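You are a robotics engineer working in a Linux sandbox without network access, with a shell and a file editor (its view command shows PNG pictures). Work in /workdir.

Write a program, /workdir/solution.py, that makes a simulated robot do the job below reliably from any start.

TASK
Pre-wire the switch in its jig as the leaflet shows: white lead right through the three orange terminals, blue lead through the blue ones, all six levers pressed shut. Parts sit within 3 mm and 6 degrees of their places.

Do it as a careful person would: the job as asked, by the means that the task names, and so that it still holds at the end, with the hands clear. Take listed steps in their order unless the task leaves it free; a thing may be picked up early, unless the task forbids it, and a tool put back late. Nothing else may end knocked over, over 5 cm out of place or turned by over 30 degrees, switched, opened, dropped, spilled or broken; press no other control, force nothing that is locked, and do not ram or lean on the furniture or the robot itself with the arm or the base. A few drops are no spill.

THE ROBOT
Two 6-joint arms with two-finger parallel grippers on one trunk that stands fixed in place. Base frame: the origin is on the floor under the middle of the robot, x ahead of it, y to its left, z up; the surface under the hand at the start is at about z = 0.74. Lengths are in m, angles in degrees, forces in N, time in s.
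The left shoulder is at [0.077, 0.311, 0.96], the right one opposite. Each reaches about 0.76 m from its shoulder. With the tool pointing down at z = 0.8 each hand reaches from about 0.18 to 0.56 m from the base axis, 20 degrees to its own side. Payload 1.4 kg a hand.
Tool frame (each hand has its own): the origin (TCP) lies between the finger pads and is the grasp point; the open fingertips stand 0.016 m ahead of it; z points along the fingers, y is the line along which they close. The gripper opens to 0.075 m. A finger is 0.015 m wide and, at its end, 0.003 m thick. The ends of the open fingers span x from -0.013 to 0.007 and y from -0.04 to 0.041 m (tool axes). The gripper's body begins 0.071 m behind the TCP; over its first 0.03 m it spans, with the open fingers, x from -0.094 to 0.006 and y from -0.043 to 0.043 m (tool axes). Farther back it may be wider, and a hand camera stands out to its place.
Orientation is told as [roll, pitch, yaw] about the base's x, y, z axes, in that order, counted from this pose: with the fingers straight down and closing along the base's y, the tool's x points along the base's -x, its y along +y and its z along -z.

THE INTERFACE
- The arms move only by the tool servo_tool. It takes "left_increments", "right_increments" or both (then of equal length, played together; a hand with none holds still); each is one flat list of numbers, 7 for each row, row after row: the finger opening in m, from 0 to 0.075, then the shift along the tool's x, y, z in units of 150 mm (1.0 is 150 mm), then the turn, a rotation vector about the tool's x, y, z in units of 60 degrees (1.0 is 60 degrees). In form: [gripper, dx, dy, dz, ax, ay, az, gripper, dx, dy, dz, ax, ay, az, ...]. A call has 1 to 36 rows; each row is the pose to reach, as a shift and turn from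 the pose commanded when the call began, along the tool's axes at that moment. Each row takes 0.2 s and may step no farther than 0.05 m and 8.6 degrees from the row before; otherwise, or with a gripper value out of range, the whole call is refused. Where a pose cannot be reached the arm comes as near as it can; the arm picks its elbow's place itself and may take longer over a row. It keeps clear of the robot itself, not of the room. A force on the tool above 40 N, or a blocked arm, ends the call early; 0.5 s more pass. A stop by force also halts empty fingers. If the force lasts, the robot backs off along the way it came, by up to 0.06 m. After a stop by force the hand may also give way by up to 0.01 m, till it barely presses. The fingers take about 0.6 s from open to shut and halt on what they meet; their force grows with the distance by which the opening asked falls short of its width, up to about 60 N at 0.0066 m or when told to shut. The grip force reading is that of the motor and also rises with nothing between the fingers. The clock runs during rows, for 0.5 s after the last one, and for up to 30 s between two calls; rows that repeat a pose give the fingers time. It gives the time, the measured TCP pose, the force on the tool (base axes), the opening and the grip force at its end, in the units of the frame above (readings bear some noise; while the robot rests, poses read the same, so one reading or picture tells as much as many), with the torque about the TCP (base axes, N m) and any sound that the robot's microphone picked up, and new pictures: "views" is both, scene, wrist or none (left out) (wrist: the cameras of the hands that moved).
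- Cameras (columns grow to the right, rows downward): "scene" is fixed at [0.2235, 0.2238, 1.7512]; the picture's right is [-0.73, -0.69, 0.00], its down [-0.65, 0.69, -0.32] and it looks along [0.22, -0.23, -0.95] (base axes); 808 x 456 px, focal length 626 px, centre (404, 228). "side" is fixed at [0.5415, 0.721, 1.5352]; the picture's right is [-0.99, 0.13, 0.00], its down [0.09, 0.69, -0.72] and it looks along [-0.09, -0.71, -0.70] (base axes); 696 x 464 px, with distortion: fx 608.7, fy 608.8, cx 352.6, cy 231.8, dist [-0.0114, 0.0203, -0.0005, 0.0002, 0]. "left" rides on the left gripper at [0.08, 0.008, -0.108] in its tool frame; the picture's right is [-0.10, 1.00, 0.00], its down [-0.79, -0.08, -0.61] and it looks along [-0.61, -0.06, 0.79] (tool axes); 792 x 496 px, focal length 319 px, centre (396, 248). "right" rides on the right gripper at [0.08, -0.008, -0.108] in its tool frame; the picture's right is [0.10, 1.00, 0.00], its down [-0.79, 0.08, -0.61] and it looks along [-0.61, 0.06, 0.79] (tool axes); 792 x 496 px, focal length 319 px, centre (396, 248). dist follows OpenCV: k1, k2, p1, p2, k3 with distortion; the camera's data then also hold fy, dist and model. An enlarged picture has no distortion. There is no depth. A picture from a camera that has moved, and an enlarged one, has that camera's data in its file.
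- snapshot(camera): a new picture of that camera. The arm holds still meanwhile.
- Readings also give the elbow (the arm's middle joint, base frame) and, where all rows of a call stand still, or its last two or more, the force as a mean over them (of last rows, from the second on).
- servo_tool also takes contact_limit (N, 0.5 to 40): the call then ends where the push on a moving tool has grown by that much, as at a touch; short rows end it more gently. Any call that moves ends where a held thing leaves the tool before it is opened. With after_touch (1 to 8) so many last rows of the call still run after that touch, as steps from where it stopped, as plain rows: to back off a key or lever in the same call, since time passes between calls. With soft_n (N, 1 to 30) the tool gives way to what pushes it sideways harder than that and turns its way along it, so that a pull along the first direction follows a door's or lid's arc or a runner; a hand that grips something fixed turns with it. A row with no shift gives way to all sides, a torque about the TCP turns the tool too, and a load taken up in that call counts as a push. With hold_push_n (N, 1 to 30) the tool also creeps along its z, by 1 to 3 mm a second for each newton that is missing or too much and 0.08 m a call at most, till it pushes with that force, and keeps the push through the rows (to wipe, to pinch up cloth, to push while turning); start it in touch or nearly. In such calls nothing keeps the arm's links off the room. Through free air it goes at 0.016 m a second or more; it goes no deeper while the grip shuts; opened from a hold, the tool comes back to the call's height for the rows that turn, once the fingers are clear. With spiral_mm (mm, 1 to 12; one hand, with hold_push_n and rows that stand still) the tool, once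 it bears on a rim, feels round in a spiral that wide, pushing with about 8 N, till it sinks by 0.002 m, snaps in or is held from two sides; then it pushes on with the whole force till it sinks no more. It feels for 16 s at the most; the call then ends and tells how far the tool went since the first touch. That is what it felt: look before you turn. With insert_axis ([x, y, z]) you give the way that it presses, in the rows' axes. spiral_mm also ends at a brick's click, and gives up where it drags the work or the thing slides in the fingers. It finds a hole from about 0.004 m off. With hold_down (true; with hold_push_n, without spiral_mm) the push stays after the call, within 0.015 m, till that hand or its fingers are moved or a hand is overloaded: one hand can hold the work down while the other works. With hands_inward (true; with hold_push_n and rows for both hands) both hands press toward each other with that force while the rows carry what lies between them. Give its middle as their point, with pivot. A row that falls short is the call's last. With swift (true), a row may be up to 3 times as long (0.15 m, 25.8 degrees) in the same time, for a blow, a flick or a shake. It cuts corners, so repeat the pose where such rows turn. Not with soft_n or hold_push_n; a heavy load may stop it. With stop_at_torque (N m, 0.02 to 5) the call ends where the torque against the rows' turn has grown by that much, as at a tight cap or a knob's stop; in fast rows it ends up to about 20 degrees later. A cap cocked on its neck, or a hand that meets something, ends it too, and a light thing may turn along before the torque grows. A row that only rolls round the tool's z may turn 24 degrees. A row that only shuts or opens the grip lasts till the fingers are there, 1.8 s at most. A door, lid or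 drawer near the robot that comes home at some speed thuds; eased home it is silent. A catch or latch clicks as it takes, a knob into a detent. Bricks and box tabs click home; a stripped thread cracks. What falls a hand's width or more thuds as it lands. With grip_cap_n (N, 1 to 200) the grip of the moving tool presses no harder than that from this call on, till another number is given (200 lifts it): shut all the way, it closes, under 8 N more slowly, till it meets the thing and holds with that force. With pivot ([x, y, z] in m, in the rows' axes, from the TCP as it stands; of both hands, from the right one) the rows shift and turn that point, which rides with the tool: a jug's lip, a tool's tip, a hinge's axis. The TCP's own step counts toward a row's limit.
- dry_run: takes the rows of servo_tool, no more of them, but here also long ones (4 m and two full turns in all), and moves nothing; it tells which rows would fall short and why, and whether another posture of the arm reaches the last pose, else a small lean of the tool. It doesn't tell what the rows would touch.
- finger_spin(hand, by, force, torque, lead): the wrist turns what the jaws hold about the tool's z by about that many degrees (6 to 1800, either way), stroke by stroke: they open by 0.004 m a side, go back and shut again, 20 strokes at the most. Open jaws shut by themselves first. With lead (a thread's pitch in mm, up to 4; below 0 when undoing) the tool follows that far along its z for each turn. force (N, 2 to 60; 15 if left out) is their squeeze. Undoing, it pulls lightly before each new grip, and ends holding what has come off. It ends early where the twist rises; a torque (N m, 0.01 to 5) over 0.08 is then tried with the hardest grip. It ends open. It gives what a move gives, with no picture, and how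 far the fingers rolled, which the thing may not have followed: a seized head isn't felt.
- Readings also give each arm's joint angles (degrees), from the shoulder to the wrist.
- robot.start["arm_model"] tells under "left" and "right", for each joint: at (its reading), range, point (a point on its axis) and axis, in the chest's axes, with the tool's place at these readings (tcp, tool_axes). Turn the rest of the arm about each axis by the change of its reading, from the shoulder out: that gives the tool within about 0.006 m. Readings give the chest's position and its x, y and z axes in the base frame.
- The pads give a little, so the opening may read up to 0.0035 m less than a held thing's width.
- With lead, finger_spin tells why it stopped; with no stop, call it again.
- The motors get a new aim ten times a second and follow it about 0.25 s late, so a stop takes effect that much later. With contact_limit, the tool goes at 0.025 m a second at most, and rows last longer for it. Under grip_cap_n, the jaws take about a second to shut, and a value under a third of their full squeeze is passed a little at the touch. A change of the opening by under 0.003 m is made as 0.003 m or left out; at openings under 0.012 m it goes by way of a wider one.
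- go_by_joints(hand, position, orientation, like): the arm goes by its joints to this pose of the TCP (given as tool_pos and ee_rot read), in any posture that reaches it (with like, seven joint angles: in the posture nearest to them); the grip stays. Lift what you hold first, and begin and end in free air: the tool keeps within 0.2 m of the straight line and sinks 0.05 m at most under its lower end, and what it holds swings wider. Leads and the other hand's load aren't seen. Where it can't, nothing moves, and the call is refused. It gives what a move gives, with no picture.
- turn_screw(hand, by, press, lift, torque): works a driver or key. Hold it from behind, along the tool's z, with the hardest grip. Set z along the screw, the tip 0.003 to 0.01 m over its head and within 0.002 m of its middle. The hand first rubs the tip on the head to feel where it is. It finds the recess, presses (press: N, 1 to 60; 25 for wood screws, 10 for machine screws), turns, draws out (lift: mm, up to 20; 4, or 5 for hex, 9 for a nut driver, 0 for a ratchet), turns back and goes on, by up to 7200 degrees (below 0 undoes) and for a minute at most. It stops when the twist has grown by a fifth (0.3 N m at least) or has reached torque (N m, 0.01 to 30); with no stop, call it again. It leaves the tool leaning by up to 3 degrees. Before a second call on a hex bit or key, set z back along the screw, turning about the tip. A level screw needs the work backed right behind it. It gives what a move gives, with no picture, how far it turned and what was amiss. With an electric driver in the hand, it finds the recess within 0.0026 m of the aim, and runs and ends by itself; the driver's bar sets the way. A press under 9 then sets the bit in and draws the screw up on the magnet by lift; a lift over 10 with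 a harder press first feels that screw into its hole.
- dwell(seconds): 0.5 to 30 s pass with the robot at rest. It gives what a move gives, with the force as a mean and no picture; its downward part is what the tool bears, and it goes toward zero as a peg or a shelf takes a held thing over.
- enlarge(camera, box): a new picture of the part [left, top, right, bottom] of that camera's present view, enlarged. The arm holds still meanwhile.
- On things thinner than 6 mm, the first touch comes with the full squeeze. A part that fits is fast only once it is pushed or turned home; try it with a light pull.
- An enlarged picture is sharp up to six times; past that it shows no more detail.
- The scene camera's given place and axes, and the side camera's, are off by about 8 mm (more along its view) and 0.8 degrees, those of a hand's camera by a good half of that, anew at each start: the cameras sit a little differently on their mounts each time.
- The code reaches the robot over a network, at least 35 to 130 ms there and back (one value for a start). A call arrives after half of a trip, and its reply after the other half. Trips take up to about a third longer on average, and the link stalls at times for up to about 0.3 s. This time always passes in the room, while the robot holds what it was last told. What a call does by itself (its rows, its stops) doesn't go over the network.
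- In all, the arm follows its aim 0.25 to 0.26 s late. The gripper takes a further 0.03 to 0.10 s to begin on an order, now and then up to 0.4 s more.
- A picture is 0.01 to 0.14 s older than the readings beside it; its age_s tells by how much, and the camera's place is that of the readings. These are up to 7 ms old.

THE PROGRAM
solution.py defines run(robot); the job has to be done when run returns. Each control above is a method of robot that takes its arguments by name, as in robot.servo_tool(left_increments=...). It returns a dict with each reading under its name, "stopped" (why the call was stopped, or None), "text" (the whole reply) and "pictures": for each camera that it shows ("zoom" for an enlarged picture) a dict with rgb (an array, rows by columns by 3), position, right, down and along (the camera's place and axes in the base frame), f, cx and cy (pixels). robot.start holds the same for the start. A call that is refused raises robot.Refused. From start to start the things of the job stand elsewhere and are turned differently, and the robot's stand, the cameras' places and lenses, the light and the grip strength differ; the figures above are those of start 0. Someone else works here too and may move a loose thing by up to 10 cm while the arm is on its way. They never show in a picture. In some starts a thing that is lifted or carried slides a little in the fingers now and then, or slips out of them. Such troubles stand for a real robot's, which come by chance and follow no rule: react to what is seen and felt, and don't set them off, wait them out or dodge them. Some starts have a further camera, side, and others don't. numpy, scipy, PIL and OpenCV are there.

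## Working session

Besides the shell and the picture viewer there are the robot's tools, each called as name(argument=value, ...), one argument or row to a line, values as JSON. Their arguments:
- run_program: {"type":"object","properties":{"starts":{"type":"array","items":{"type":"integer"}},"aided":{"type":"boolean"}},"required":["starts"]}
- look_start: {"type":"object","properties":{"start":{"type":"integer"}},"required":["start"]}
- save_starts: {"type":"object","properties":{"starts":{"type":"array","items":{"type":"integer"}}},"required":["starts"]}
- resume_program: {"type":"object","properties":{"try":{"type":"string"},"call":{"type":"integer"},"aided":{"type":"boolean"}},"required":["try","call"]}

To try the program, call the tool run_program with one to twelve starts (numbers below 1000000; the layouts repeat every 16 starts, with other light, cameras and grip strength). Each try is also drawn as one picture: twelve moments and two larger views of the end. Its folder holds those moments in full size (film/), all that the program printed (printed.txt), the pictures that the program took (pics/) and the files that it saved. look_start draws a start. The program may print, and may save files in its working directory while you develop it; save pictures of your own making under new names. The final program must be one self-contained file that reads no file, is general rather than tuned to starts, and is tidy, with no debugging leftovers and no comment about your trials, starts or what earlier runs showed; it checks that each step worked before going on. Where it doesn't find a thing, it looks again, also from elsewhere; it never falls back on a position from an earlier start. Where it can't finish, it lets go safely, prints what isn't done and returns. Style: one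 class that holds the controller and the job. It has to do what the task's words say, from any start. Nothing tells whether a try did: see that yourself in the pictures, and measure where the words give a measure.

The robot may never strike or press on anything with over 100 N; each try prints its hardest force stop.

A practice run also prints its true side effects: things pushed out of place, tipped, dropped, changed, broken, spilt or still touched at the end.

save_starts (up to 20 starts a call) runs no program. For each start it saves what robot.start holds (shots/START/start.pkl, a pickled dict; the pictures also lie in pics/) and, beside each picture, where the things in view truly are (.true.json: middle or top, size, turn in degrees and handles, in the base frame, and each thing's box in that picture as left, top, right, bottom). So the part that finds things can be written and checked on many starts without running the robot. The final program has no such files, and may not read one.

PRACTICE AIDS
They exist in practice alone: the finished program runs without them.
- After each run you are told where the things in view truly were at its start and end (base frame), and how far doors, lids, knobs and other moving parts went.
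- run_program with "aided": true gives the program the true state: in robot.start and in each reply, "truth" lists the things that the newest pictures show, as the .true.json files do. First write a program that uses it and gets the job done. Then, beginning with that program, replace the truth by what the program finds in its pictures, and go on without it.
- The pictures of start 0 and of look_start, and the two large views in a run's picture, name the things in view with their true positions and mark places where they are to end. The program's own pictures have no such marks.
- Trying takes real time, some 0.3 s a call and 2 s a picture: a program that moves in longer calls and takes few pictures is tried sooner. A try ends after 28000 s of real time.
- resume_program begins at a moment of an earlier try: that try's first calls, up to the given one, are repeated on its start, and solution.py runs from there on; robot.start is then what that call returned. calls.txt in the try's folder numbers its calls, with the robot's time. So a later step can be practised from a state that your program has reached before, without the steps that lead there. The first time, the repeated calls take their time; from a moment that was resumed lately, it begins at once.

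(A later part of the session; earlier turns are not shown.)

```bash
cd /workdir && cat src/d_job.py
```

```text
    # ------------------------------------------------------------ finding the things

    def identify(self, view, name, near, reach, height=None):
        """Finds name, turned any way, within reach of the point near: level at this height, or lying anyhow."""
        view.T, shape, others = self.where(view.camera), self.shape(name), self.others(name)
        rise, tilt = (15, 10) if height is None else (.7, .7 if name in SIDES else .2)
        doubt = sigmas(30, 30, rise, 0 if name in SIDES else tilt, tilt, 10)
        level = pose((*near[:2], BENCH_Z + (SEAT if height is None else height)))
        starts = search(view, shape, level, reach, np.arange(0, 360, 4) * DEG, CELLS[name], 2 + 2 * (height is None))
        spread = np.diag(doubt ** 2 + sigmas(0, 0, 8, 2, 2, 0) ** 2)
        fits = [(fit(view, shape, T, others, spread, T), T) for T in starts + [T @ yawed(np.pi) for T in starts]]
        found, T = max(fits, key=lambda pair: pair[0].share)
        if found.share > 0.5:
            self.enter(name, None, T, doubt)
            if self.measure(view, name, [found.T], 0.5):
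                self.known.add(name)
        return name in self.known

    def find(self, name, near):
        """Looks for name round the point near, then all over the bench: with the scene camera, then from the hands."""
        self.known.discard(name)
        grid = sorted(product((0.36, 0.52), np.arange(-0.36, 0.37, 0.18)), key=lambda spot: norm(spot - near[:2]))
        for camera in ('scene', *HANDS):
            for spot in [np.r_[spot, BENCH_Z] for spot in (near[:2], *grid)]:
                if camera in HANDS and not self.face(camera, spot, self.bearing(camera, spot), 60, 0.3):
                    continue
                view = self.picture(camera, [spot], 0.17)
                if self.identify(view, name, spot, 0.11, None if name in LOOSE else 0) and self.confirm(name):
                    return
                self.known.discard(name)
            if camera in HANDS:
                self.park(camera)
        raise Mishap(f'the {name} is nowhere to be seen')

    def confirm(self, name):
        """Looks at name aslant from a hand, which also tells how high and how level it lies."""
        middle = self.where(name)[:3, 3]
        for elevation, hand in product((40, 60), HANDS if middle[1] > 0 else HANDS[::-1]):
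            bearing = self.bearing(hand, middle)
            if name in SIDES:
                bearing += np.clip((heading(self.where(name)) / DEG - bearing) % 180 - 90, -50, 50)
            self.park(OTHER[hand])
            if self.face(hand, middle, bearing, elevation, 0.24):
                seen = self.measure(self.look(hand, name, margin=0.04), name, least=0.5)
                self.park(hand)
                if seen:
                    return True
        return False

    def map_clutter(self):
        """Notes how far each spot of the bench is from things that are no part of this job."""
        view, cell = self.picture('scene'), 4 * MM
        grid, odds = overhead(view, np.array([0.54, 0.04, BENCH_Z]), (65, 115), cell)
        ours = np.isfinite(cast(self.others(None), view.T[:3, 3], grid.reshape(-1, 3))[0]).reshape(grid.shape[:2])
        taken = (odds[..., BENCH] + odds[..., DARK] < 0.25) & ~binary_dilation(ours, iterations=4)
        taken = binary_opening(taken, np.ones((2, 2)))
        taken |= binary_closing(taken, iterations=3)
        unseen = odds.max(-1) < 0.2
        self.clutter = Record(origin=grid[0, 0, :2], cell=cell, low=distance_transform_edt(~(taken | unseen)) * cell,
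                              tall=(distance_transform_edt(~taken) - distance_transform_edt(taken)) * cell)

    def survey(self):
        """Finds the things where they should lie at first, and learns how the cameras and arms really stand."""
        for hand in HANDS:
            self.fingers(hand, WIDE)
            self.measure(self.look(hand, hand, margin=0.012), hand)
        view = self.picture('scene')
        for name in ('jig', 'rack', 'switch'):
            for T in search(view, self.shape(name), pose(MIDDLE), (0.2, 0.42), np.arange(0, 360, 10) * DEG):
                if name not in self.known:
                    self.identify(self.picture('scene', carry(T, self.shape(name).points), 0.03), name, T[:3, 3], 0.025, 0)
        for name in ('jig', 'rack'):
            if name not in self.known:
                self.map_clutter()
                self.find(name, MIDDLE)
        view = self.look('scene', 'rack', margin=0.03)
        for name in SIDES:
            self.identify(view, name, self.where('rack')[:3, 3], 0.035, NOTCH)
        for hand in HANDS:
            jig = self.where('jig')[:3, 3]
            if self.face(hand, jig, self.bearing(hand, jig), 55, 0.28):
                self.spot(self.look(hand, 'jig', margin=0.05), 'jig', 0.05)
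                self.park(hand)
        self.surveyed = True

    def take_stock(self):
        """Empties and parks the hands and makes sure of where each thing is."""
        self.clear_hands()
        if not self.surveyed:
            self.survey()
        else:
            self.known -= {name for name in LOOSE if name in self.known
                           and not self.measure(self.look('scene', name, margin=0.03), name, least=0.5)}
        for name in LOOSE:
            if name not in self.known:
                if self.clutter is None:
                    self.map_clutter()
                self.find(name, self.where(name if name in self.frames else 'rack' if name in SIDES else 'jig')[:3, 3])
        self.map_clutter()

    # ------------------------------------------------------------ picking and placing

    def grasps(self, name, final):
        """(cost, the tool's pose in the thing's frame) for each way to hold it; final ones serve for the job itself."""
        if name == 'switch':
            return [(lean / 20 + (yaw % 180) / 300, fingertips((0, 0, 13), yaw, lean))
                    for yaw in (0, 90, 180, 270) for lean in (0, 15, 30)]
        ways = product((33, 43), [180], [0]) if final else product((33, 45, 18, 3, -20), (0, 180), (0, 20))
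        return [(abs(hold - 33) / 20 + lean / 10 + abs(roll) / 8, pose(turn=(roll * DEG, 0, 0)) @ fingertips((hold, 0, -4), yaw, lean))
                for hold, yaw, lean in ways for roll in (0, -15, 15)]

    def effort(self, hand, name, T):
        """How awkward it is to open or shut the fingers on name with the hand at T; infinite if it cannot be done."""
        cost = self.strain(hand, T)
        if cost == np.inf or posture(self.arms[hand], raised(T, 0.05)) is None:
            return np.inf
        openings = np.linspace(*JAWS[name], 3) / MM
        return cost + 20 * any(collides(hand_model(round(gap)), backed(T, 0.004), self.things(name)) for gap in openings)

    def destination(self, hand, name, grasp, goals, limit=np.inf):
        """The cost and the easiest of the (cost, pose) goals for name held so, if one is under the limit."""
        best = (limit, None)
        for extra, goal in goals:
            if extra < best[0]:
                best = min(best, (extra + self.effort(hand, name, goal @ grasp), goal), key=lambda option: option[0])
        return best

    def plan(self, name, start, goals, final):
        """The easiest hand and grasp to take name from start to one of the goals."""
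        best = Record(cost=np.inf, goals=goals, final=final)
        for (cost, grasp), hand in product(sorted(self.grasps(name, final), key=lambda option: option[0]), HANDS):
            cost += self.effort(hand, name, start @ grasp) if cost < best.cost else 0
            if cost < best.cost:
                extra, goal = self.destination(hand, name, grasp, goals, best.cost - cost)
                if goal is not None:
                    best.cost, best.hand, best.grasp = cost + extra, hand, grasp
        return best

    def laybys(self, name, goals):
        """(cost, pose) of places on the bare bench in front of the jig from which name can be brought to a goal."""
        taken = np.vstack([carry(T, shape.points) for shape, T in self.things(name)])
        spots = np.array([(x, y, BENCH_Z + REST[name]) for x in (0.36, 0.32) for y in np.arange(-0.2, 0.21, 0.04)])
        room = np.minimum(norm(spots[:, None, :2] - taken[:, :2], axis=2).min(1), self.clutter_at(spots)[0])
        chosen = spots[np.argsort(np.abs(spots[:, 1]) - spots[:, 0] - 10 * np.minimum(room, 0.075))[:2]]
        poses = [pose(spot) @ yawed(yaw * DEG) for spot in chosen for yaw in range(0, 360, 45)]
        return sorted([(DETOUR + self.plan(name, T, goals, True).cost, T) for T in poses], key=lambda option: option[0])

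    def route(self, name):
        """A plan straight to the thing's place or, where that is too awkward, to a spot from which it is easy."""
        start, goals = self.where(name), self.places(name)
        plan = self.plan(name, start, goals, True)
        if plan.cost > DETOUR and self.frames[name].parent != 'switch':
            plan = min(plan, self.plan(name, start, self.laybys(name, goals), False), key=lambda option: option.cost)
        if plan.cost == np.inf:
            raise Mishap(f'the {name} is out of reach')
        return plan

    def choose(self, name, hand, goals):
        """The easiest of the goals for name as it now lies in the hand."""
        goal = self.destination(hand, name, inv(self.frames[name].T), goals)[1]
        if goal is None:
            raise Mishap(f'the {name} lies badly in the fingers')
        return goal

    def pick(self, name, hand, grasp):
        """Shuts the fingers on name, after two looks at it on the way down."""
        self.park(OTHER[hand])
        self.fingers(hand, JAWS[name][1])
        hovers = [backed(self.where(name) @ grasp, distance) for distance in (0.09, 0.07, 0.055, 0.04)]
        self.travel(hand, next((T for T in hovers if posture(self.arms[hand], T) is not None), raised(self.where(name) @ grasp, 0.05)))
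        self.loosen(name, sigmas(4, 0, 0, 0, 0, 0) if self.frames[name].parent == 'switch' else sigmas(4, 4, 0, 0, 0, 4))
        if self.spot(self.look(hand, name, margin=0.03), name, 0.02):
            self.move(hand, backed(self.where(name) @ grasp, 0.04))
            if self.measure(self.look(hand, name), name, least=0.5):
                self.move(hand, self.where(name) @ grasp, 0.006)
                if apart(self.where(hand), self.where(name) @ grasp)[0] > 0.009 or self.fingers(hand, 0) < JAWS[name][0]:
                    raise Mishap(f'the fingers got no hold of the {name}')
                self.attach(name, hand, sigmas(1.5, 1.5, 1, 2, 2, 2))
                if name in SIDES:
                    self.square_lead(name, hand)
                return
        raise Mishap(f'the {name} is not where it was')

    def square_lead(self, name, hand):
        """The pads have pushed the lead into the plane between them."""
        T = self.frames[name].T
        along = T[:3, 0] * [1, 0, 1] / norm(T[[0, 2], 0])
        across = np.array([0, np.sign(T[1, 1]), 0])
        self.enter(name, hand, framed([along, across, np.cross(along, across)], T[:3, 3] * [1, 0, 1]), sigmas(2, .5, 2, 0, 2, .7))

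    def lift(self, name, hand):
        self.move(hand, raised(self.where(hand), 0.04))
        if self.arms[hand].opening < JAWS[name][0]:
            raise Mishap(f'the {name} has slipped out')
        if name == 'switch':
            self.measure(self.look(hand, name), name)

    def put(self, name, hand, goals):
        """Sets name down at the easiest of the goals and lets go."""
        goal = inv(self.where('jig')) @ self.choose(name, hand, goals)

        def over(height):
            return raised(self.where('jig') @ goal, height) @ inv(self.frames[name].T)

        self.travel(hand, over(0.04))
        if name == 'switch':
            for height in (0.04, 0.018):
                self.move(hand, over(height), 0.005)
                view = self.look(hand, name, 'jig')
                self.measure(view, 'jig')
                self.loosen(name, sigmas(1, 1, 1, 2, 2, 2))
                self.measure(view, name)
            self.settle(hand, over(0.04), over(0.018), 'jig', (1.3, 1.3, 4))
        self.move(hand, over(-0.003), 0.005, False)
        self.attach(name, 'jig', sigmas(1, 1, 1, 1, 1, 1))
        if name in SIDES:
            self.enter(name, 'jig', goal, sigmas(5, 5, .7, 0, .7, 5))
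        self.fingers(hand, JAWS[name][1])
        self.move(hand, backed(self.where(hand), 0.07))
        view = self.look(hand, name, 'jig')
        self.measure(view, 'jig')
        if not self.measure(view, name, least=0.5):
            raise Mishap(f'the {name} is not where it was put')

    def release(self, name, hand):
        """Lets go of a lead that is far enough in the terminals to stay there."""
        self.attach(name, 'switch', sigmas(1, .5, .5, 0, 1, 1))
        self.move(hand, self.where(hand), free=False)
        self.fingers(hand, 0.014)
        self.move(hand, backed(self.where(hand), 0.04))

    def clear_hands(self):
        """Puts down what a hand still holds, and parks both."""
        for hand in sorted(HANDS, key=lambda hand: self.load(hand) is not None):
            name = self.load(hand)
            if name and self.fingers(hand, 0) < JAWS[name][0]:
                self.attach(name, None, np.zeros(6))
                self.known.discard(name)
            elif name in SIDES and self.inside(name, 25):
                self.release(name, hand)
            elif name:
                if name in SIDES and self.inside(name, -3):
                    self.move(hand, self.where(name) @ pose((0.035, 0, 0)) @ inv(self.frames[name].T), 0.005, False)
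                self.put(name, hand, self.laybys(name, self.places(name)))
            if self.arms[hand].grip == 0:
                self.fingers(hand, np.clip(self.arms[hand].opening + 0.005, 0.015, WIDE))
            self.park(hand)

    # ------------------------------------------------------------ the switch and the leads

    def home(self, name, roll=0):
        """The lead's place in the switch's frame."""
        return pose(np.array(HOME) * [1, SIDES[name], 1] * MM, (roll * DEG, 0, 0))

    def places(self, name):
        """(cost, pose) of the ways in which name may end."""
        if name == 'switch':
            return [(0, self.where('jig') @ pose((0, 0, SEAT)))]
        return [(roll / 15, self.where('switch') @ self.home(name, roll)) for roll in (0, 10, 20, 30)]

    def seated(self):
        miss = twist(pose((0, 0, -SEAT)) @ self.seen_from('jig', 'switch'))
        return (np.abs(miss) < sigmas(5, 5, 3, 4, 4, 9)).all()

    def tip(self, name):
        """Where the lead's tip is (mm): how deep in the terminals, and how far beside and above their axis."""
        x, y, z = carry(inv(self.home(name)) @ self.seen_from('switch', name), (-58 * MM, 0, 0)) / MM
        return np.array([STROKE - 58 - x, y, z])

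    def inside(self, name, depth):
        return depth < self.tip(name)[0] < STROKE + 8 and norm(self.tip(name)[1:]) < 4

    def threaded(self, name):
        clamped = not all(self.levers[SIDES[name], x] for x in BLOCKS)
        return self.frames[name].parent == 'switch' and self.inside(name, THROUGH - 5 * clamped)

    def seat_switch(self):
        plan = self.route('switch')
        self.pick('switch', plan.hand, plan.grasp)
        self.lift('switch', plan.hand)
        self.put('switch', plan.hand, self.places('switch') if plan.final else plan.goals)

    def feeding(self, name, home, depth, beside=0, above=0):
        """The hand's pose with the tip of its lead this deep in the terminals and this far off their axis (mm)."""
        return self.where('switch') @ pose(np.array([STROKE - depth, beside, above]) * MM) @ home @ inv(self.frames[name].T)

    def watch(self, name, hand, home, placed=True):
        """Measures the hand against the jig with its own camera, and the lead from the side with the other's."""
        self.measure(self.look(hand, 'jig'), 'jig')
        mouth, bearing = carry(self.where('switch'), home[:3, 3]), heading(self.where('switch')) / DEG
        sweep = self.line(hand, [self.feeding(name, home, depth) for depth in (-30, STROKE + 20)], 0.03)
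        for turn, elevation in [(None, None)] * placed + [(70, 25), (60, 45), (100, 35)]:
            if turn is None or self.face(OTHER[hand], mouth, bearing + turn, elevation, 0.3, sweep):
                view = self.look(OTHER[hand], 'jig', name, margin=0.005 if placed else 0.015)
                if all([self.measure(view, thing) for thing in ('jig', 'switch', name)]):
                    return
        raise Mishap(f'the {name} lead cannot be seen in the hand')

    def line_up(self, name, hand, home, aim):
        """Brings the lead's tip before the first mouth."""
        for attempt in range(6):
            self.stroke(hand, self.feeding(name, home, -26, *aim), self.feeding(name, home, -2.5, *aim))
            self.watch(name, hand, home)
            if norm(self.tip(name)[1:] - aim) < 0.9 + 0.2 * attempt:
                return
        raise Mishap(f'the {name} lead does not come in line')

    def feed(self, name, hand, home, aim):
        """Pushes the lead on, terminal by terminal. Where it catches, draws it back a little and returns False."""
        for depth in (12, 30, 46, 62):
            if depth > self.tip(name)[0] + 4:
                self.move(hand, self.feeding(name, home, depth, *aim), 0.005, False)
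                self.loosen(name, sigmas(1, .5, .5, 0, 1, 1))
                self.loosen('switch', sigmas(1, .3, .3, .3, .3, .3))
                self.watch(name, hand, home)
                if not self.inside(name, min(depth - 5, THROUGH + 1)):
                    self.move(hand, self.feeding(name, home, self.tip(name)[0] - 11, *aim), 0.005, False)
                    return False
        return True

    def thread(self, name):
        if not all(self.levers[SIDES[name], x] for x in BLOCKS):
            raise Mishap(f'a shut lever bars the way of the {name} lead')
        begun, plan = self.frames[name].parent == 'switch', self.route(name)
        hand = plan.hand
        self.pick(name, hand, plan.grasp)
        if not begun:
            self.lift(name, hand)
        if not plan.final:
            return self.put(name, hand, plan.goals)
        home = inv(self.where('switch')) @ self.choose(name, hand, self.places(name))
        if not begun:
            self.travel(hand, self.feeding(name, home, -30, above=22))
        self.watch(name, hand, home, placed=False)
        if self.effort(hand, name, self.feeding(name, home, STROKE)) > 15:
            raise Mishap(f'the {name} lead lies badly in the fingers')
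        for aim in AIMS:
            if not self.inside(name, ENTERED):
                self.line_up(name, hand, home, aim)
            if self.feed(name, hand, home, aim):
                self.release(name, hand)
                view = self.look(OTHER[hand], 'jig', name, margin=0.005)
                for thing in ('jig', 'switch', name):
                    self.measure(view, thing)
                return
        raise Mishap(f'the {name} lead keeps catching')

    # ------------------------------------------------------------ the levers

    def pinch(self, lever, lean, turned=0, away=0):
        """The tool's pose that holds the lever by its edges, turned so many degrees toward shut, or so many mm away."""
        point = on_lever(*lever, LEVER_OPEN - turned, (0, 14.7, 0)) + away * np.array([0, -.5, .87])
        return self.where('switch') @ fingertips(point, 90, lean - lever[0] * turned) @ pose(TIP - PINCH)

    def plan_levers(self, side):
        """The hand, its first lean and its turn (degrees) that best take this side's levers past their dead centre."""
        options = []
        for hand, least, turn in product(HANDS, range(4, 32, 2), (40, 38, 36)):
            lean = least + turn * (side > 0)
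            poses = [self.pinch((side, x), lean, turned) for x in BLOCKS[::2] for turned in (0, turn)]
            cost = (40 - turn) / 3 + (max(least + turn - 50, 0) / 8) ** 2
            options.append((cost + max(self.strain(hand, T) for T in poses), hand, lean, turn))
        if min(options)[0] == np.inf:
            raise Mishap('the levers are out of reach')
        return min(options)[1:]

    def read_levers(self, view):
        """Notes of each lever whether the view shows it open or shut, where it tells."""
        eye, T, others = view.T[:3, 3], self.where('switch'), self.others('switch')
        for lever in LEVERS:
            blade, paint = box((-3, 0, 3), np.arange(8, 17), [0]), ORANGE if lever[0] > 0 else BLUE
            points = carry(T, np.vstack([on_lever(*lever, angle, blade) for angle in (0, LEVER_OPEN)]) * MM)
            shapes = [switch_model(tuple({**self.levers, lever: angle}.values())) for angle in (0, LEVER_OPEN)]
            if_shut, if_open = (cast([(shape, T), *others], eye, points)[1] == paint for shape in shapes)
            shown = paint_odds(view, sample(view, project(view, points)[None])[0])[:, paint]
            votes = ((2 * shown - 1) * np.where(if_shut, 1, -1))[if_shut != if_open]
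            self.say('LEVER', lever, '%d:%.2f' % (len(votes), votes.mean() if len(votes) else 0))
            if len(votes) > 5 and abs(votes.mean()) > 0.2:
                self.levers[lever] = 0 if votes.mean() > 0 else LEVER_OPEN

    def review(self, hand):
        """Looks at the switch in its jig, at its levers and at the leads in it."""
        view = self.look(hand, 'jig', margin=0.02)
        self.measure(view, 'jig')
        self.loosen('switch', sigmas(1, 1, .2, .2, .2, 1))
        if not self.measure(view, 'switch', least=0.5):
            raise Mishap('the switch is not where it was')
        self.read_levers(view)
        for name in SIDES:
            if self.frames[name].parent == 'switch':
                self.loosen(name, sigmas(1, 0, 0, 0, 0, 0))
                if not self.measure(view, name):
                    raise Mishap(f'the {name} lead is not where it was')

    def press(self, hand, lever, lean, turn):
        """Pinches the lever and, bearing down on it, turns it past its dead centre, from where it snaps shut."""
        def line_up():
            self.settle(hand, self.pinch(lever, lean, away=35), self.pinch(lever, lean, away=13), 'switch', (1, 2, 2))

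        line_up()
        view = self.look(hand, 'jig')
        self.measure(view, 'jig')
        self.measure(view, 'switch')
        line_up()
        self.move(hand, self.pinch(lever, lean), 0.004, False)
        if apart(self.where(hand), self.pinch(lever, lean))[0] < 0.004 and 0.008 < self.fingers(hand, 0) < 0.012:
            error = inv(self.pinch(lever, lean)) @ self.where(hand)
            arc = self.line(hand, [self.pinch(lever, lean, turned) @ error for turned in np.linspace(0, turn, 21)])
            shares = [.25, .5, .75] + [1] * (len(arc) + 3) + [.7, .4, .1, .04, .04]
            force = self.where('switch')[:3, :3] @ (HOLD_DOWN * [1, lever[0], 1])
            self.push(hand, arc[:1] * 5 + arc + arc[-1:] * 6, np.outer(shares, force))
            self.levers[lever] = 0
        else:
            turn = 0
        self.fingers(hand, 0.015)
        self.move(hand, self.pinch(lever, lean, turn, 35), free=False)

    def shut_levers(self, name):
        side = SIDES[name]
        hand, lean, turn = self.plan_levers(side)
        self.park(OTHER[hand])
        self.fingers(hand, 0.015)
        vantage = self.pinch((side, 0), lean - turn * (side > 0) + 6, away=50)
        self.travel(hand, vantage)
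        self.review(hand)
        for _ in range(5):
            remaining = [(side, x) for x in BLOCKS if self.levers[side, x]]
            if not (remaining and self.seated() and self.threaded(name)):
                return
            self.press(hand, remaining[-1], lean, turn)
            self.move(hand, vantage)
            self.review(hand)

    # ------------------------------------------------------------ the whole job

    def undone(self):
        """(words, action) for each step of the leaflet that is not done, in their order."""
        steps = [] if 'switch' in self.known and self.seated() else [('seat the switch in the jig', self.seat_switch)]
        for name, side in SIDES.items():
            if not (self.known >= {'switch', name} and self.threaded(name)):
                steps.append((f'thread the {name} lead', partial(self.thread, name)))
            if any(self.levers[side, x] for x in BLOCKS):
                steps.append((f'shut the levers on the {name} lead', partial(self.shut_levers, name)))
        return steps

    def attempt(self, action):
        try:
            action()
        except (Mishap, self.robot.Refused) as mishap:
            print('Mishap:', mishap)
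            return False
        return True

    def work(self):
        """Goes through the leaflet; after a mishap it takes stock and goes on from what it finds."""
        sure = False
        for _ in range(ROUNDS):
            if not sure:
                sure = self.attempt(self.take_stock)
            elif self.undone():
                sure = self.attempt(self.undone()[0][1])
        if not self.attempt(self.clear_hands):
            for hand in HANDS:
                self.attempt(partial(self.fingers, hand, WIDE))
                self.attempt(partial(self.park, hand))
        for words, _ in self.undone():
            print('Not done:', words)


def run(robot):
    Wiring(robot).work()
```

```bash
cd /workdir && cat dev/wrap.py dev/full.py build.sh dev/show.sh; ls dev shots | head -80; cat dev/reach.py
```

```text
import time, pickle, sys
np.set_printoptions(precision=2, suppress=True, linewidth=200)
U = np.repeat([1000, 1 / DEG], 3)
class Dbg(Wiring):
    verbose = False
    def __init__(self, robot):
        self.n = 0; self.lines = []; self.truth = {}; self.log = []
        super().__init__(robot); self.reading = robot.start; self.keep(robot.start)
    def keep(self, r):
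        for t in r.get('truth', []): self.truth[t['name']] = t
    def say(self, *a):
        self.lines.append('%6.1f ' % self.reading['time_s'] + ' '.join(str(x) for x in a))
    def flush(self):
        open('dbg.txt', 'w').write('\n'.join(self.lines) + '\n'); pickle.dump(self.log, open('views.pkl', 'wb'))
    def picture(self, camera, about=None, margin=0.015):
        rb = self.robot; me = self
        class P:
            def __getattr__(s, k):
                def f(**kw):
                    r = getattr(rb, k)(**kw); me.keep(r); me.pic = list(r['pictures'].values())[0]; return r
                return f
        self.robot = P()
        try: v = super().picture(camera, about, margin)
        finally: self.robot = rb
        self.n += 1; v.n = self.n; v.im = v.rgb.astype(np.uint8).copy(); v.png = cv2.imencode('.jpg', self.pic['rgb'][:, :, ::-1], [1, 95])[1]
        cv2.imwrite('v%03d.jpg' % v.n, v.im[:, :, ::-1]); return v
    def snap(self):
        return dict(T={n: self.where(n) for n in self.frames}, P=self.covariance.copy(), levers=dict(self.levers), opening={h: a.opening for h, a in self.arms.items()},
                    q={h: a.q.copy() for h, a in self.arms.items()}, parent={n: f.parent for n, f in self.frames.items()}, truth=dict(self.truth), known=set(self.known))
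    def measure(self, view, name, starts=(None,), least=0.35):
        T0 = inv(self.where(view.camera)) @ self.where(name); before = self.snap(); t = time.time()
        S = self.doubt(view.camera, name)[1]
        ok = super().measure(view, name, starts, least); f = self.last_fit
        Tc = before['T'][view.camera]; d = twist(inv(Tc @ T0) @ f.T)
        self.say('v%d' % view.n, view.camera, name, 'OK' if ok else 'FAIL', 'share %.2f n %d' % (f.share, f.count), 'inn', d * U, 'sig', np.sqrt(np.diag(S)) * U, 'chi %.1f' % np.sqrt(d @ solve(S, d)))
        v = Record(**vars(view)); v.T = Tc
        e = outline(v, self.shape(name), f.T, [(self.shape(n), before['T'][n]) for n in self.frames if n != name and (n in self.known or n in HANDS)])
        if len(e.pixels):
            off, w = match(v, e, 3)
            for p, o, k in zip(e.pixels, off, w):
                cv2.circle(view.im, tuple((p * 16).round().astype(int)), 16, (0, 255, 0) if k > .3 and abs(o) < 1.5 else (255, 0, 255) if k > .3 else (255, 0, 0), -1, cv2.LINE_AA, 4)
        cv2.imwrite('v%03d.jpg' % view.n, view.im[:, :, ::-1])
        self.log.append(dict(n=view.n, png=view.png, f=view.f, centre=view.centre, bench=view.bench, camera=view.camera, name=name, ok=ok, share=f.share, before=before, after=self.snap(), S=S, fit=f.T, starts=starts))
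        return ok
    def note(self, reply):
        super().note(reply); self.keep(reply)
        extra = [k for k in reply if not (k.startswith('stop') or k.startswith('left') or k.startswith('right') or k.startswith('chest') or k in ('time_s', 'text', 'truth', 'pictures', 'stopped'))]
        odd = [l for l in reply['text'].split('\n') if not (l.startswith(('left_', 'right_', 'chest', 'time_s', 'stops so')) or 'joints allow' in l)]
        if odd: self.say('REPLY', odd)
    def report(self, tag, hand, path, **k):
        arm = self.arms[hand]; goal = forward(arm, path[-1])[0]; T = self.where(hand)
        if self.verbose: self.say('  ' + tag, hand, len(path), 'to', goal[:3, 3] * 1000, 'err', (T[:3, 3] - goal[:3, 3]) * 1000, 'dq', (self.joints(hand) - path[-1]) / DEG, 'F', self.reading[hand + '_contact_force'], 'w', round(arm.opening * 1000, 1), k or '')
    def follow(self, hand, path, *a, **options):
        r = super().follow(hand, path, *a, **options); self.report('follow', hand, path, **options); return r
    def tell(self, name):
        key = {'switch': 'lever-terminal switch', 'white': 'white bridge lead', 'blue': 'blue bridge lead'}[name]
        T = self.where(name); t = self.truth.get(key)
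        self.say('TELL', name, carry(T, (0, 0, .014 if name == 'switch' else 0)) * 1000, 'yaw %.1f' % (heading(T) / DEG), 'truth', t and (t['centre'], t['yaw'], t['tilt']), *self.rel(name, key))
    def rel(self, name, key):
        if name == 'switch' or key not in self.truth: return ()
        s = self.truth['lever-terminal switch']; S = pose(s['centre']) @ yawed(s['yaw'] * DEG) @ pose((0, 0, -.014))
        return 'in switch: est', self.seen_from('switch', name)[:3, 3] * 1000, 'true', carry(inv(S), self.truth[key]['centre']) * 1000
    def attempt(self, action):
        f = getattr(action, 'func', action); self.say('STEP', f.__name__, getattr(action, 'args', ''))
        def logged():
            try: action()
            except (Mishap, self.robot.Refused) as e: self.say('MISHAP', e); raise
        return super().attempt(logged)
    def watch(self, name, *a, **k):
        super().watch(name, *a, **k); self.say('TIP', self.tip(name), *(self.rel(name, name + ' bridge lead') if self.truth else ()))
    def feed(self, name, hand, home, aim):
        before = self.tip(name); ok = super().feed(name, hand, home, aim); self.say('FEED', ok, aim, 'from', before, 'to', self.tip(name)); return ok
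    def route(self, name):
        t = time.time(); p = super().route(name); self.say('ROUTE', name, p.hand, 'final' if p.final else 'detour', '%.1f' % p.cost, 'took %.1f' % (time.time() - t)); return p
    def plan_levers(self, side):
        p = super().plan_levers(side); self.say('PLAN', p); return p
    def find(self, name, near):
        self.say('FIND', name, near); super().find(name, near)
        if name in LOOSE: self.tell(name)
    def press(self, hand, lever, *a):
        self.say('PRESS', lever); super().press(hand, lever, *a)
    def push(self, hand, *a):
        self.say('DOWN', twist(inv(self.where('switch')) @ self.where(hand) @ pose(TIP))[:3] * 1000, 'w %.1f' % (self.arms[hand].opening * 1000)); super().push(hand, *a)
        if self.truth:
            self.look(hand, 'switch'); s = self.truth['lever-terminal switch']
            self.say('ST', [round(k['now']) for n, k in sorted(self.truth.items()) if 'terminal lever' in n], s['centre'], 'tilt', s['tilt'])
def run(robot):
    w = Dbg(robot)
    try: w.work()
    finally: w.flush()
#!/bin/bash
cat src/a_geometry.py src/b_vision.py src/c_control.py src/d_job.py > /tmp/main.py
if [ -n "$1" ]; then sed '/^def run(robot)/,$d' /tmp/main.py | cat - dev/wrap.py "$1" > solution.py; else cp /tmp/main.py solution.py; fi
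python3 -c "import ast;ast.parse(open('solution.py').read())"
#!/bin/bash
pat=$1; shift
for r in "$@"; do echo == $r; grep -a "$pat" $r/dbg.txt | sed 's/TELL white.*in switch/   /;s/TELL blue.*in switch/   /' | cut -c1-${W:-170}; done
dev:
an1.py
an3.py
an5.py
ba1.py
ba2.py
ba3.py
ba4.py
ba5.py
base0.py
cal1.py
cal2.py
data.py
dims.py
dims2.py
dims3.py
dims4.py
fing.py
fing2.py
fing3.py
full.py
off.py
paints.py
reach.py
show.sh
stiff.py
t_search.py
vis0.py
wrap.py
x1.py
x10.py
x11.py
x2.py
x3.py
x4.py
x5.py
x6.py
x7.py
x8.py
x9.py

shots:
0
1
10
11
12
13
14
15
2
3
4
5
6
7
8
9
import pickle, json, glob, sys
exec(open('/tmp/main.py').read())
np.set_printoptions(precision=1, suppress=True, linewidth=200)
for s in range(16):
    st = pickle.load(open(f'shots/{s}/start.pkl', 'rb')); w = Wiring(Record(start=st))
    tr = {t['name']: t for t in json.load(open(glob.glob(f'shots/{s}/pics/*scene.true.json')[0]))['things']}
    rack = np.mean([tr[k]['centre'] for k in ('white bridge lead', 'blue bridge lead')], 0)
    jig = np.r_[rack[:2] + [.05, .19], .758]; S = pose(jig) @ yawed(-np.pi / 2)
    out = []
    for side in (1, -1):
        for hand in HANDS:
            ok = []
            for lean in range(-10, 76, 2):
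                qs = [posture(w.arms[hand], S @ fingertips((x, 12 * side, 37), 90, lean)) for x in BLOCKS[::2]]
                if all(q is not None for q in qs): ok.append((lean, min(q[2] for q in qs) / DEG))
            out.append('%s%+d %s' % (hand[0], side, ok and (ok[0][0], next((l for l, e in ok if e > 45), None), ok[-1][0])))
    print(s, jig[:2] * 1000, out)
print(w.arms['right'].limits / DEG)
```

run_program(
  starts=[0,1,2],
  aided=true,
)

```text
start 0: the program ran to its end; ended at 381 s after 212 calls; force stops 0; side effects: none; picture: runs/027_start0/film.png
truly, at the start (base frame, m): lever-terminal switch middle [0.519, 0.211, 0.754], turned 152.0 degrees; white bridge lead middle [0.452, -0.14, 0.765], turned -90.0 degrees; blue bridge lead middle [0.408, -0.14, 0.765], turned -90.0 degrees; grey bell push module middle [0.42, 0.44, 0.757], turned -90.0 degrees; white socket module middle [0.42, 0.385, 0.757], turned -90.0 degrees; cream switch module middle [0.42, 0.33, 0.757], turned -90.0 degrees; red pigtail middle [0.511, 0.434, 0.788], turned -90.0 degrees; brown pigtail middle [0.511, 0.402, 0.788], turned -90.0 degrees; white pigtail middle [0.512, 0.368, 0.788], turned -90.0 degrees; blue pigtail middle [0.547, 0.434, 0.788], turned -90.0 degrees; green pigtail middle [0.547, 0.4, 0.788], turned -90.0 degrees; black pigtail middle [0.548, 0.368, 0.788], turned -90.0 degrees; yellow pigtail middle [0.548, 0.336, 0.788], turned -90.0 degrees; first blue terminal lever middle [0.506, 0.229, 0.776], turned to 60.0 degrees (shut 0.0, open 60.0); first orange terminal lever middle [0.498, 0.212, 0.776], turned to 60.0 degrees (shut 0.0, open 60.0); white face plate middle [0.44, 0.755, 0.757], turned -90.0 degrees
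truly, at the end (base frame, m): lever-terminal switch middle [0.475, 0.051, 0.772], turned -90.0 degrees; white bridge lead middle [0.486, 0.02, 0.781], turned -91.0 degrees; blue bridge lead middle [0.464, 0.02, 0.781], turned -91.0 degrees; grey bell push module middle [0.42, 0.44, 0.757], turned -90.0 degrees; white socket module middle [0.42, 0.385, 0.757], turned -90.0 degrees; cream switch module middle [0.42, 0.33, 0.757], turned -90.0 degrees; red pigtail middle [0.511, 0.434, 0.788], turned -90.0 degrees; brown pigtail middle [0.511, 0.402, 0.788], turned -90.0 degrees; white pigtail middle [0.512, 0.368, 0.788], turned -90.0 degrees; blue pigtail middle [0.547, 0.434, 0.788], turned -90.0 degrees; green pigtail middle [0.547, 0.4, 0.788], turned -90.0 degrees; black pigtail middle [0.548, 0.368, 0.788], turned -90.0 degrees; yellow pigtail middle [0.548, 0.336, 0.788], turned -90.0 degrees; first blue terminal lever middle [0.462, 0.031, 0.787], turned to 0.0 degrees (shut 0.0, open 60.0); white face plate middle [0.44, 0.755, 0.757], turned -90.0 degrees; first orange terminal lever middle [0.489, 0.031, 0.787], turned to -0.0 degrees (shut 0.0, open 60.0)
truly, parts that move: first blue terminal lever turns from 0 (shut) to 60 (open) degrees: 60 at the start, 0 to 60 on the way, 0 at the end; first orange terminal lever turns from 0 (shut) to 60 (open) degrees: 60 at the start, 0 to 60 on the way, -0 at the end; second orange terminal lever turns from 0 (shut) to 60 (open) degrees: 60 at the start, 0 to 60 on the way, -0 at the end; third orange terminal lever turns from 0 (shut) to 60 (open) degrees: 60 at the start, 0 to 60 on the way, 0 at the end; second blue terminal lever turns from 0 (shut) to 60 (open) degrees: 60 at the start, 0 to 60 on the way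, 0 at the end; third blue terminal lever turns from 0 (shut) to 60 (open) degrees: 60 at the start, 0 to 60 on the way, 0 at the end

start 1: the program ran to its end; ended at 353 s after 208 calls; force stops 0; side effects: none; picture: runs/027_start1/film.png
truly, at the start (base frame, m): lever-terminal switch middle [0.557, 0.097, 0.754], turned -2.0 degrees; white bridge lead middle [0.452, -0.24, 0.765], turned -90.0 degrees; blue bridge lead middle [0.408, -0.24, 0.765], turned -90.0 degrees; grey bell push module middle [0.42, 0.34, 0.757], turned -90.0 degrees; white socket module middle [0.42, 0.285, 0.757], turned -90.0 degrees; red pigtail middle [0.511, 0.334, 0.788], turned -90.0 degrees; brown pigtail middle [0.512, 0.302, 0.788], turned -90.0 degrees; cream switch module middle [0.42, 0.23, 0.757], turned -90.0 degrees; white pigtail middle [0.512, 0.268, 0.788], turned -90.0 degrees; blue pigtail middle [0.547, 0.333, 0.788], turned -90.0 degrees; green pigtail middle [0.547, 0.3, 0.788], turned -90.0 degrees; black pigtail middle [0.548, 0.268, 0.788], turned -90.0 degrees; white face plate middle [0.44, 0.655, 0.757], turned -90.0 degrees; yellow pigtail middle [0.548, 0.236, 0.788], turned -90.0 degrees; third orange terminal lever middle [0.537, 0.107, 0.776], turned to 60.0 degrees (shut 0.0, open 60.0); second orange terminal lever middle [0.557, 0.106, 0.776], turned to 60.0 degrees (shut 0.0, open 60.0)
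truly, at the end (base frame, m): lever-terminal switch middle [0.476, -0.05, 0.772], turned -90.0 degrees; white bridge lead middle [0.486, -0.081, 0.781], turned -91.0 degrees; blue bridge lead middle [0.464, -0.083, 0.781], turned -91.0 degrees; grey bell push module middle [0.42, 0.34, 0.757], turned -90.0 degrees; white socket module middle [0.42, 0.285, 0.757], turned -90.0 degrees; red pigtail middle [0.511, 0.334, 0.788], turned -90.0 degrees; cream switch module middle [0.42, 0.23, 0.757], turned -90.0 degrees; white face plate middle [0.44, 0.655, 0.757], turned -90.0 degrees; brown pigtail middle [0.512, 0.302, 0.788], turned -90.0 degrees; first blue terminal lever middle [0.462, -0.069, 0.787], turned to 0.0 degrees (shut 0.0, open 60.0); second blue terminal lever middle [0.462, -0.05, 0.787], turned to 0.0 degrees (shut 0.0, open 60.0); white pigtail middle [0.512, 0.268, 0.788], turned -90.0 degrees; first orange terminal lever middle [0.489, -0.069, 0.787], turned to -0.0 degrees (shut 0.0, open 60.0); blue pigtail middle [0.547, 0.333, 0.788], turned -90.0 degrees; third blue terminal lever middle [0.462, -0.03, 0.787], turned to 0.0 degrees (shut 0.0, open 60.0); green pigtail middle [0.547, 0.3, 0.788], turned -90.0 degrees
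truly, parts that move: third orange terminal lever turns from 0 (shut) to 60 (open) degrees: 60 at the start, 0 to 60 on the way, 0 at the end; second orange terminal lever turns from 0 (shut) to 60 (open) degrees: 60 at the start, 0 to 60 on the way, -0 at the end; third blue terminal lever turns from 0 (shut) to 60 (open) degrees: 60 at the start, 0 to 60 on the way, 0 at the end; second blue terminal lever turns from 0 (shut) to 60 (open) degrees: 60 at the start, 0 to 60 on the way, 0 at the end; first blue terminal lever turns from 0 (shut) to 60 (open) degrees: 60 at the start, 0 to 60 on the way, 0 at the end; first orange terminal lever turns from 0 (shut) to 60 (open) degrees: 60 at the start, 0 to 60 on the way, -0 at the end

start 2: the program ran to its end; ended at 366 s after 213 calls; force stops 0; side effects: none; picture: runs/027_start2/film.png
truly, at the start (base frame, m): lever-terminal switch middle [0.438, 0.061, 0.754], turned 129.0 degrees; white bridge lead middle [0.452, -0.29, 0.765], turned -90.0 degrees; blue bridge lead middle [0.408, -0.29, 0.765], turned -90.0 degrees; grey bell push module middle [0.42, 0.29, 0.757], turned -90.0 degrees; white socket module middle [0.42, 0.235, 0.757], turned -90.0 degrees; red pigtail middle [0.511, 0.284, 0.788], turned -90.0 degrees; brown pigtail middle [0.512, 0.252, 0.788], turned -90.0 degrees; cream switch module middle [0.42, 0.18, 0.757], turned -90.0 degrees; blue pigtail middle [0.547, 0.283, 0.788], turned -90.0 degrees; white pigtail middle [0.512, 0.218, 0.788], turned -90.0 degrees; green pigtail middle [0.547, 0.25, 0.788], turned -90.0 degrees; white face plate middle [0.44, 0.605, 0.757], turned -90.0 degrees; black pigtail middle [0.548, 0.218, 0.788], turned -90.0 degrees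; yellow pigtail middle [0.548, 0.186, 0.788], turned -90.0 degrees; first blue terminal lever middle [0.433, 0.082, 0.776], turned to 60.0 degrees (shut 0.0, open 60.0); first orange terminal lever middle [0.418, 0.071, 0.776], turned to 60.0 degrees (shut 0.0, open 60.0)
truly, at the end (base frame, m): lever-terminal switch middle [0.476, -0.1, 0.772], turned -90.0 degrees; white bridge lead middle [0.486, -0.131, 0.781], turned -91.0 degrees; blue bridge lead middle [0.464, -0.131, 0.781], turned -91.0 degrees; grey bell push module middle [0.42, 0.29, 0.757], turned -90.0 degrees; first blue terminal lever middle [0.462, -0.12, 0.787], turned to 0.0 degrees (shut 0.0, open 60.0); white face plate middle [0.44, 0.605, 0.757], turned -90.0 degrees; second blue terminal lever middle [0.462, -0.1, 0.787], turned to 0.0 degrees (shut 0.0, open 60.0); first orange terminal lever middle [0.489, -0.12, 0.787], turned to -0.0 degrees (shut 0.0, open 60.0); third blue terminal lever middle [0.462, -0.081, 0.787], turned to 0.0 degrees (shut 0.0, open 60.0); second orange terminal lever middle [0.489, -0.1, 0.787], turned to -0.0 degrees (shut 0.0, open 60.0); white socket module middle [0.42, 0.235, 0.757], turned -90.0 degrees; third orange terminal lever middle [0.489, -0.081, 0.787], turned to 0.0 degrees (shut 0.0, open 60.0); red pigtail middle [0.511, 0.284, 0.788], turned -90.0 degrees; brown pigtail middle [0.512, 0.252, 0.788], turned -90.0 degrees; cream switch module middle [0.42, 0.18, 0.757], turned -90.0 degrees; blue pigtail middle [0.547, 0.283, 0.788], turned -90.0 degrees
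truly, parts that move: first blue terminal lever turns from 0 (shut) to 60 (open) degrees: 60 at the start, 0 to 60 on the way, 0 at the end; first orange terminal lever turns from 0 (shut) to 60 (open) degrees: 60 at the start, 0 to 60 on the way, -0 at the end; third orange terminal lever turns from 0 (shut) to 60 (open) degrees: 60 at the start, 0 to 60 on the way, 0 at the end; second orange terminal lever turns from 0 (shut) to 60 (open) degrees: 60 at the start, 0 to 60 on the way, -0 at the end; third blue terminal lever turns from 0 (shut) to 60 (open) degrees: 60 at the start, 0 to 60 on the way, 0 at the end; second blue terminal lever turns from 0 (shut) to 60 (open) degrees: 60 at the start, 0 to 60 on the way, 0 at the end
```

```bash
cd /workdir && W=150 dev/show.sh "STEP\|MISHAP\|ROUTE\|PLAN\|FIND\|FEED\|REPLY\|FAIL\| ST " runs/027_start0 runs/027_start1 runs/027_start2; grep -a LEVER runs/027_start0/dbg.txt | awk '{printf "%s ", $NF; if (NR%6==0) print ""}'; grep -a LEVER runs/027_start1/dbg.txt | awk '{printf "%s ", $NF; if (NR%6==0) print ""}'; grep -a LEVER runs/027_start2/dbg.txt | awk '{printf "%s ", $NF; if (NR%6==0) print ""}'
```

```text
== runs/027_start0
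   0.0 STEP take_stock 
  31.7 STEP seat_switch 
  31.7 ROUTE switch left final 5.7 took 1.5
  69.5 STEP thread ('white',)
  69.5 ROUTE white right final 0.7 took 0.1
 117.6 FEED True (0, 0.3) from [-3.02  0.07  1.03] to [55.36 -0.02  0.13]
 122.9 STEP shut_levers ('white',)
 122.9 PLAN ('left', 54, 40)
 159.6 ST [60, 15, 60, 60, 60, 60] [0.475, 0.05, 0.772] tilt 1
 161.0 REPLY ['heard: click']
 190.0 ST [60, 0, 60, 16, 60, 60] [0.474, 0.05, 0.772] tilt 0
 191.2 REPLY ['heard: click']
 212.2 ST [60, 0, 60, 0, 60, 20] [0.474, 0.05, 0.772] tilt 0
 213.6 REPLY ['heard: click']
 217.3 STEP thread ('blue',)
 217.3 ROUTE blue right final 0.5 took 0.0
 268.9 FEED True (0, 0.3) from [-4.19  0.31  1.29] to [56.03 -0.33  0.38]
 274.5 STEP shut_levers ('blue',)
 274.5 PLAN ('left', 12, 40)
 299.9 ST [15, 0, 60, 0, 60, 0] [0.476, 0.05, 0.772] tilt 0
 301.3 REPLY ['heard: click']
 338.4 ST [0, 0, 19, 0, 60, 0] [0.475, 0.051, 0.772] tilt 0
 339.8 REPLY ['heard: click']
 368.5 ST [0, 0, 0, 0, 7, 0] [0.476, 0.051, 0.772] tilt 0
 369.7 REPLY ['heard: click']
 375.0 STEP clear_hands 
== runs/027_start1
   0.0 STEP take_stock 
   6.4 FIND rack [0.46 0.   0.74]
  37.9 STEP seat_switch 
  37.9 ROUTE switch left final 1.5 took 0.1
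  72.8 STEP thread ('white',)
  72.8 ROUTE white right final 0.0 took 0.1
 124.6 FEED True (0, 0.3) from [-3.32  0.48 -0.13] to [54.78  0.92 -0.44]
 129.6 STEP shut_levers ('white',)
 129.6 PLAN ('right', 52, 40)
 162.4 ST [60, 19, 60, 60, 60, 60] [0.474, -0.05, 0.772] tilt 0
 163.7 REPLY ['heard: click']
 188.1 ST [60, 0, 60, 19, 60, 60] [0.474, -0.05, 0.772] tilt 0
 189.4 REPLY ['heard: click']
 209.5 ST [60, 0, 60, 0, 60, 20] [0.474, -0.05, 0.772] tilt 0
 210.8 REPLY ['heard: click']
 214.3 STEP thread ('blue',)
 214.3 ROUTE blue right final 0.0 took 0.0
 251.0 FEED True (0, 0.3) from [-3.8  -0.62 -0.3 ] to [55.48 -0.94  0.83]
 256.1 STEP shut_levers ('blue',)
 256.1 PLAN ('right', 10, 40)
 294.8 ST [23, 0, 60, 0, 60, 0] [0.475, -0.05, 0.772] tilt 2
 296.5 REPLY ['heard: click']
 320.5 ST [0, 0, 20, 0, 60, 0] [0.476, -0.05, 0.772] tilt 0
 322.4 REPLY ['heard: click']
 342.5 ST [0, 0, 0, 0, 20, 0] [0.476, -0.05, 0.772] tilt 0
 343.8 REPLY ['heard: click']
 348.9 STEP clear_hands 
== runs/027_start2
   0.0 STEP take_stock 
   4.6 FIND rack [0.46 0.   0.74]
  34.6 STEP seat_switch 
  34.6 ROUTE switch left detour 5.0 took 0.8
  63.3 STEP seat_switch 
  63.3 ROUTE switch right final 0.0 took 0.0
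 115.0 STEP thread ('white',)
 115.0 ROUTE white right final 0.0 took 0.1
 156.4 FEED True (0, 0.3) from [-2.01 -0.25  0.32] to [55.3  -0.19 -0.41]
 161.6 STEP shut_levers ('white',)
 161.6 PLAN ('right', 52, 40)
 191.2 ST [60, 13, 60, 60, 60, 60] [0.475, -0.1, 0.774] tilt 7
 192.4 REPLY ['heard: click']
 212.9 ST [60, 0, 60, 14, 60, 60] [0.475, -0.1, 0.773] tilt 3
 214.3 REPLY ['heard: click']
 234.6 ST [60, 0, 60, 0, 60, 15] [0.474, -0.1, 0.772] tilt 1
 235.9 REPLY ['heard: click']
 239.5 STEP thread ('blue',)
 239.5 ROUTE blue right final 0.0 took 0.0
 280.1 FEED True (0, 0.3) from [-2.53 -0.15  0.17] to [55.47 -0.39  0.58]
 285.4 STEP shut_levers ('blue',)
 285.4 PLAN ('right', 6, 40)
 312.9 ST [20, 0, 60, 0, 60, 0] [0.476, -0.099, 0.772] tilt 0
 314.2 REPLY ['heard: click']
 334.0 ST [0, 0, 18, 0, 60, 0] [0.476, -0.1, 0.772] tilt 0
 335.3 REPLY ['heard: click']
 355.2 ST [0, 0, 0, 0, 20, 0] [0.476, -0.1, 0.772] tilt 0
 356.5 REPLY ['heard: click']
 361.5 STEP clear_hands 
9:-0.98 9:-0.99 11:-0.99 42:-1.00 42:-1.00 42:-1.00 
9:-0.98 9:-0.99 10:0.99 36:-1.00 36:-1.00 37:-1.00 
9:-0.97 9:1.00 10:1.00 39:-1.00 39:-1.00 39:-1.00 
9:1.00 9:1.00 10:1.00 39:-1.00 39:-1.00 39:-1.00 
12:1.00 12:1.00 1:1.00 51:-1.00 51:-1.00 51:-1.00 
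12:1.00 12:1.00 5:1.00 48:-1.00 48:-1.00 48:1.00 
12:1.00 12:1.00 4:1.00 48:-1.00 48:1.00 48:1.00 
12:1.00 12:1.00 4:1.00 48:1.00 48:1.00 48:1.00 
9:-0.48 9:-0.89 9:-0.98 34:-1.00 33:-1.00 33:-1.00 
9:-0.59 9:-0.93 9:1.00 33:-1.00 33:-1.00 33:-1.00 
9:-0.17 9:1.00 9:1.00 34:-0.99 33:-1.00 33:-1.00 
9:1.00 9:1.00 9:1.00 32:-1.00 30:-1.00 30:-1.00 
2:1.00 12:1.00 12:1.00 48:-1.00 48:-1.00 48:-1.00 
0:0.00 12:1.00 12:1.00 48:-1.00 48:-1.00 48:1.00 
2:1.00 12:1.00 8:1.00 48:-1.00 48:1.00 48:1.00 
0:0.00 12:1.00 12:1.00 48:0.99 48:0.98 48:0.98 
10:-0.18 9:-0.85 9:-0.99 39:-1.00 39:-1.00 39:-1.00 
9:0.02 9:-0.86 9:1.00 39:-1.00 39:-1.00 39:-1.00 
10:0.07 9:1.00 9:1.00 39:-1.00 39:-1.00 39:-1.00 
9:1.00 9:1.00 9:1.00 39:-0.99 39:-1.00 39:-1.00 
0:0.00 9:1.00 9:1.00 42:-1.00 42:-1.00 42:-1.00 
0:0.00 9:1.00 9:1.00 45:-1.00 45:-1.00 45:1.00 
0:0.00 9:1.00 9:1.00 42:-1.00 42:1.00 42:1.00 
0:0.00 9:1.00 9:1.00 42:0.99 42:0.99 42:1.00 
```

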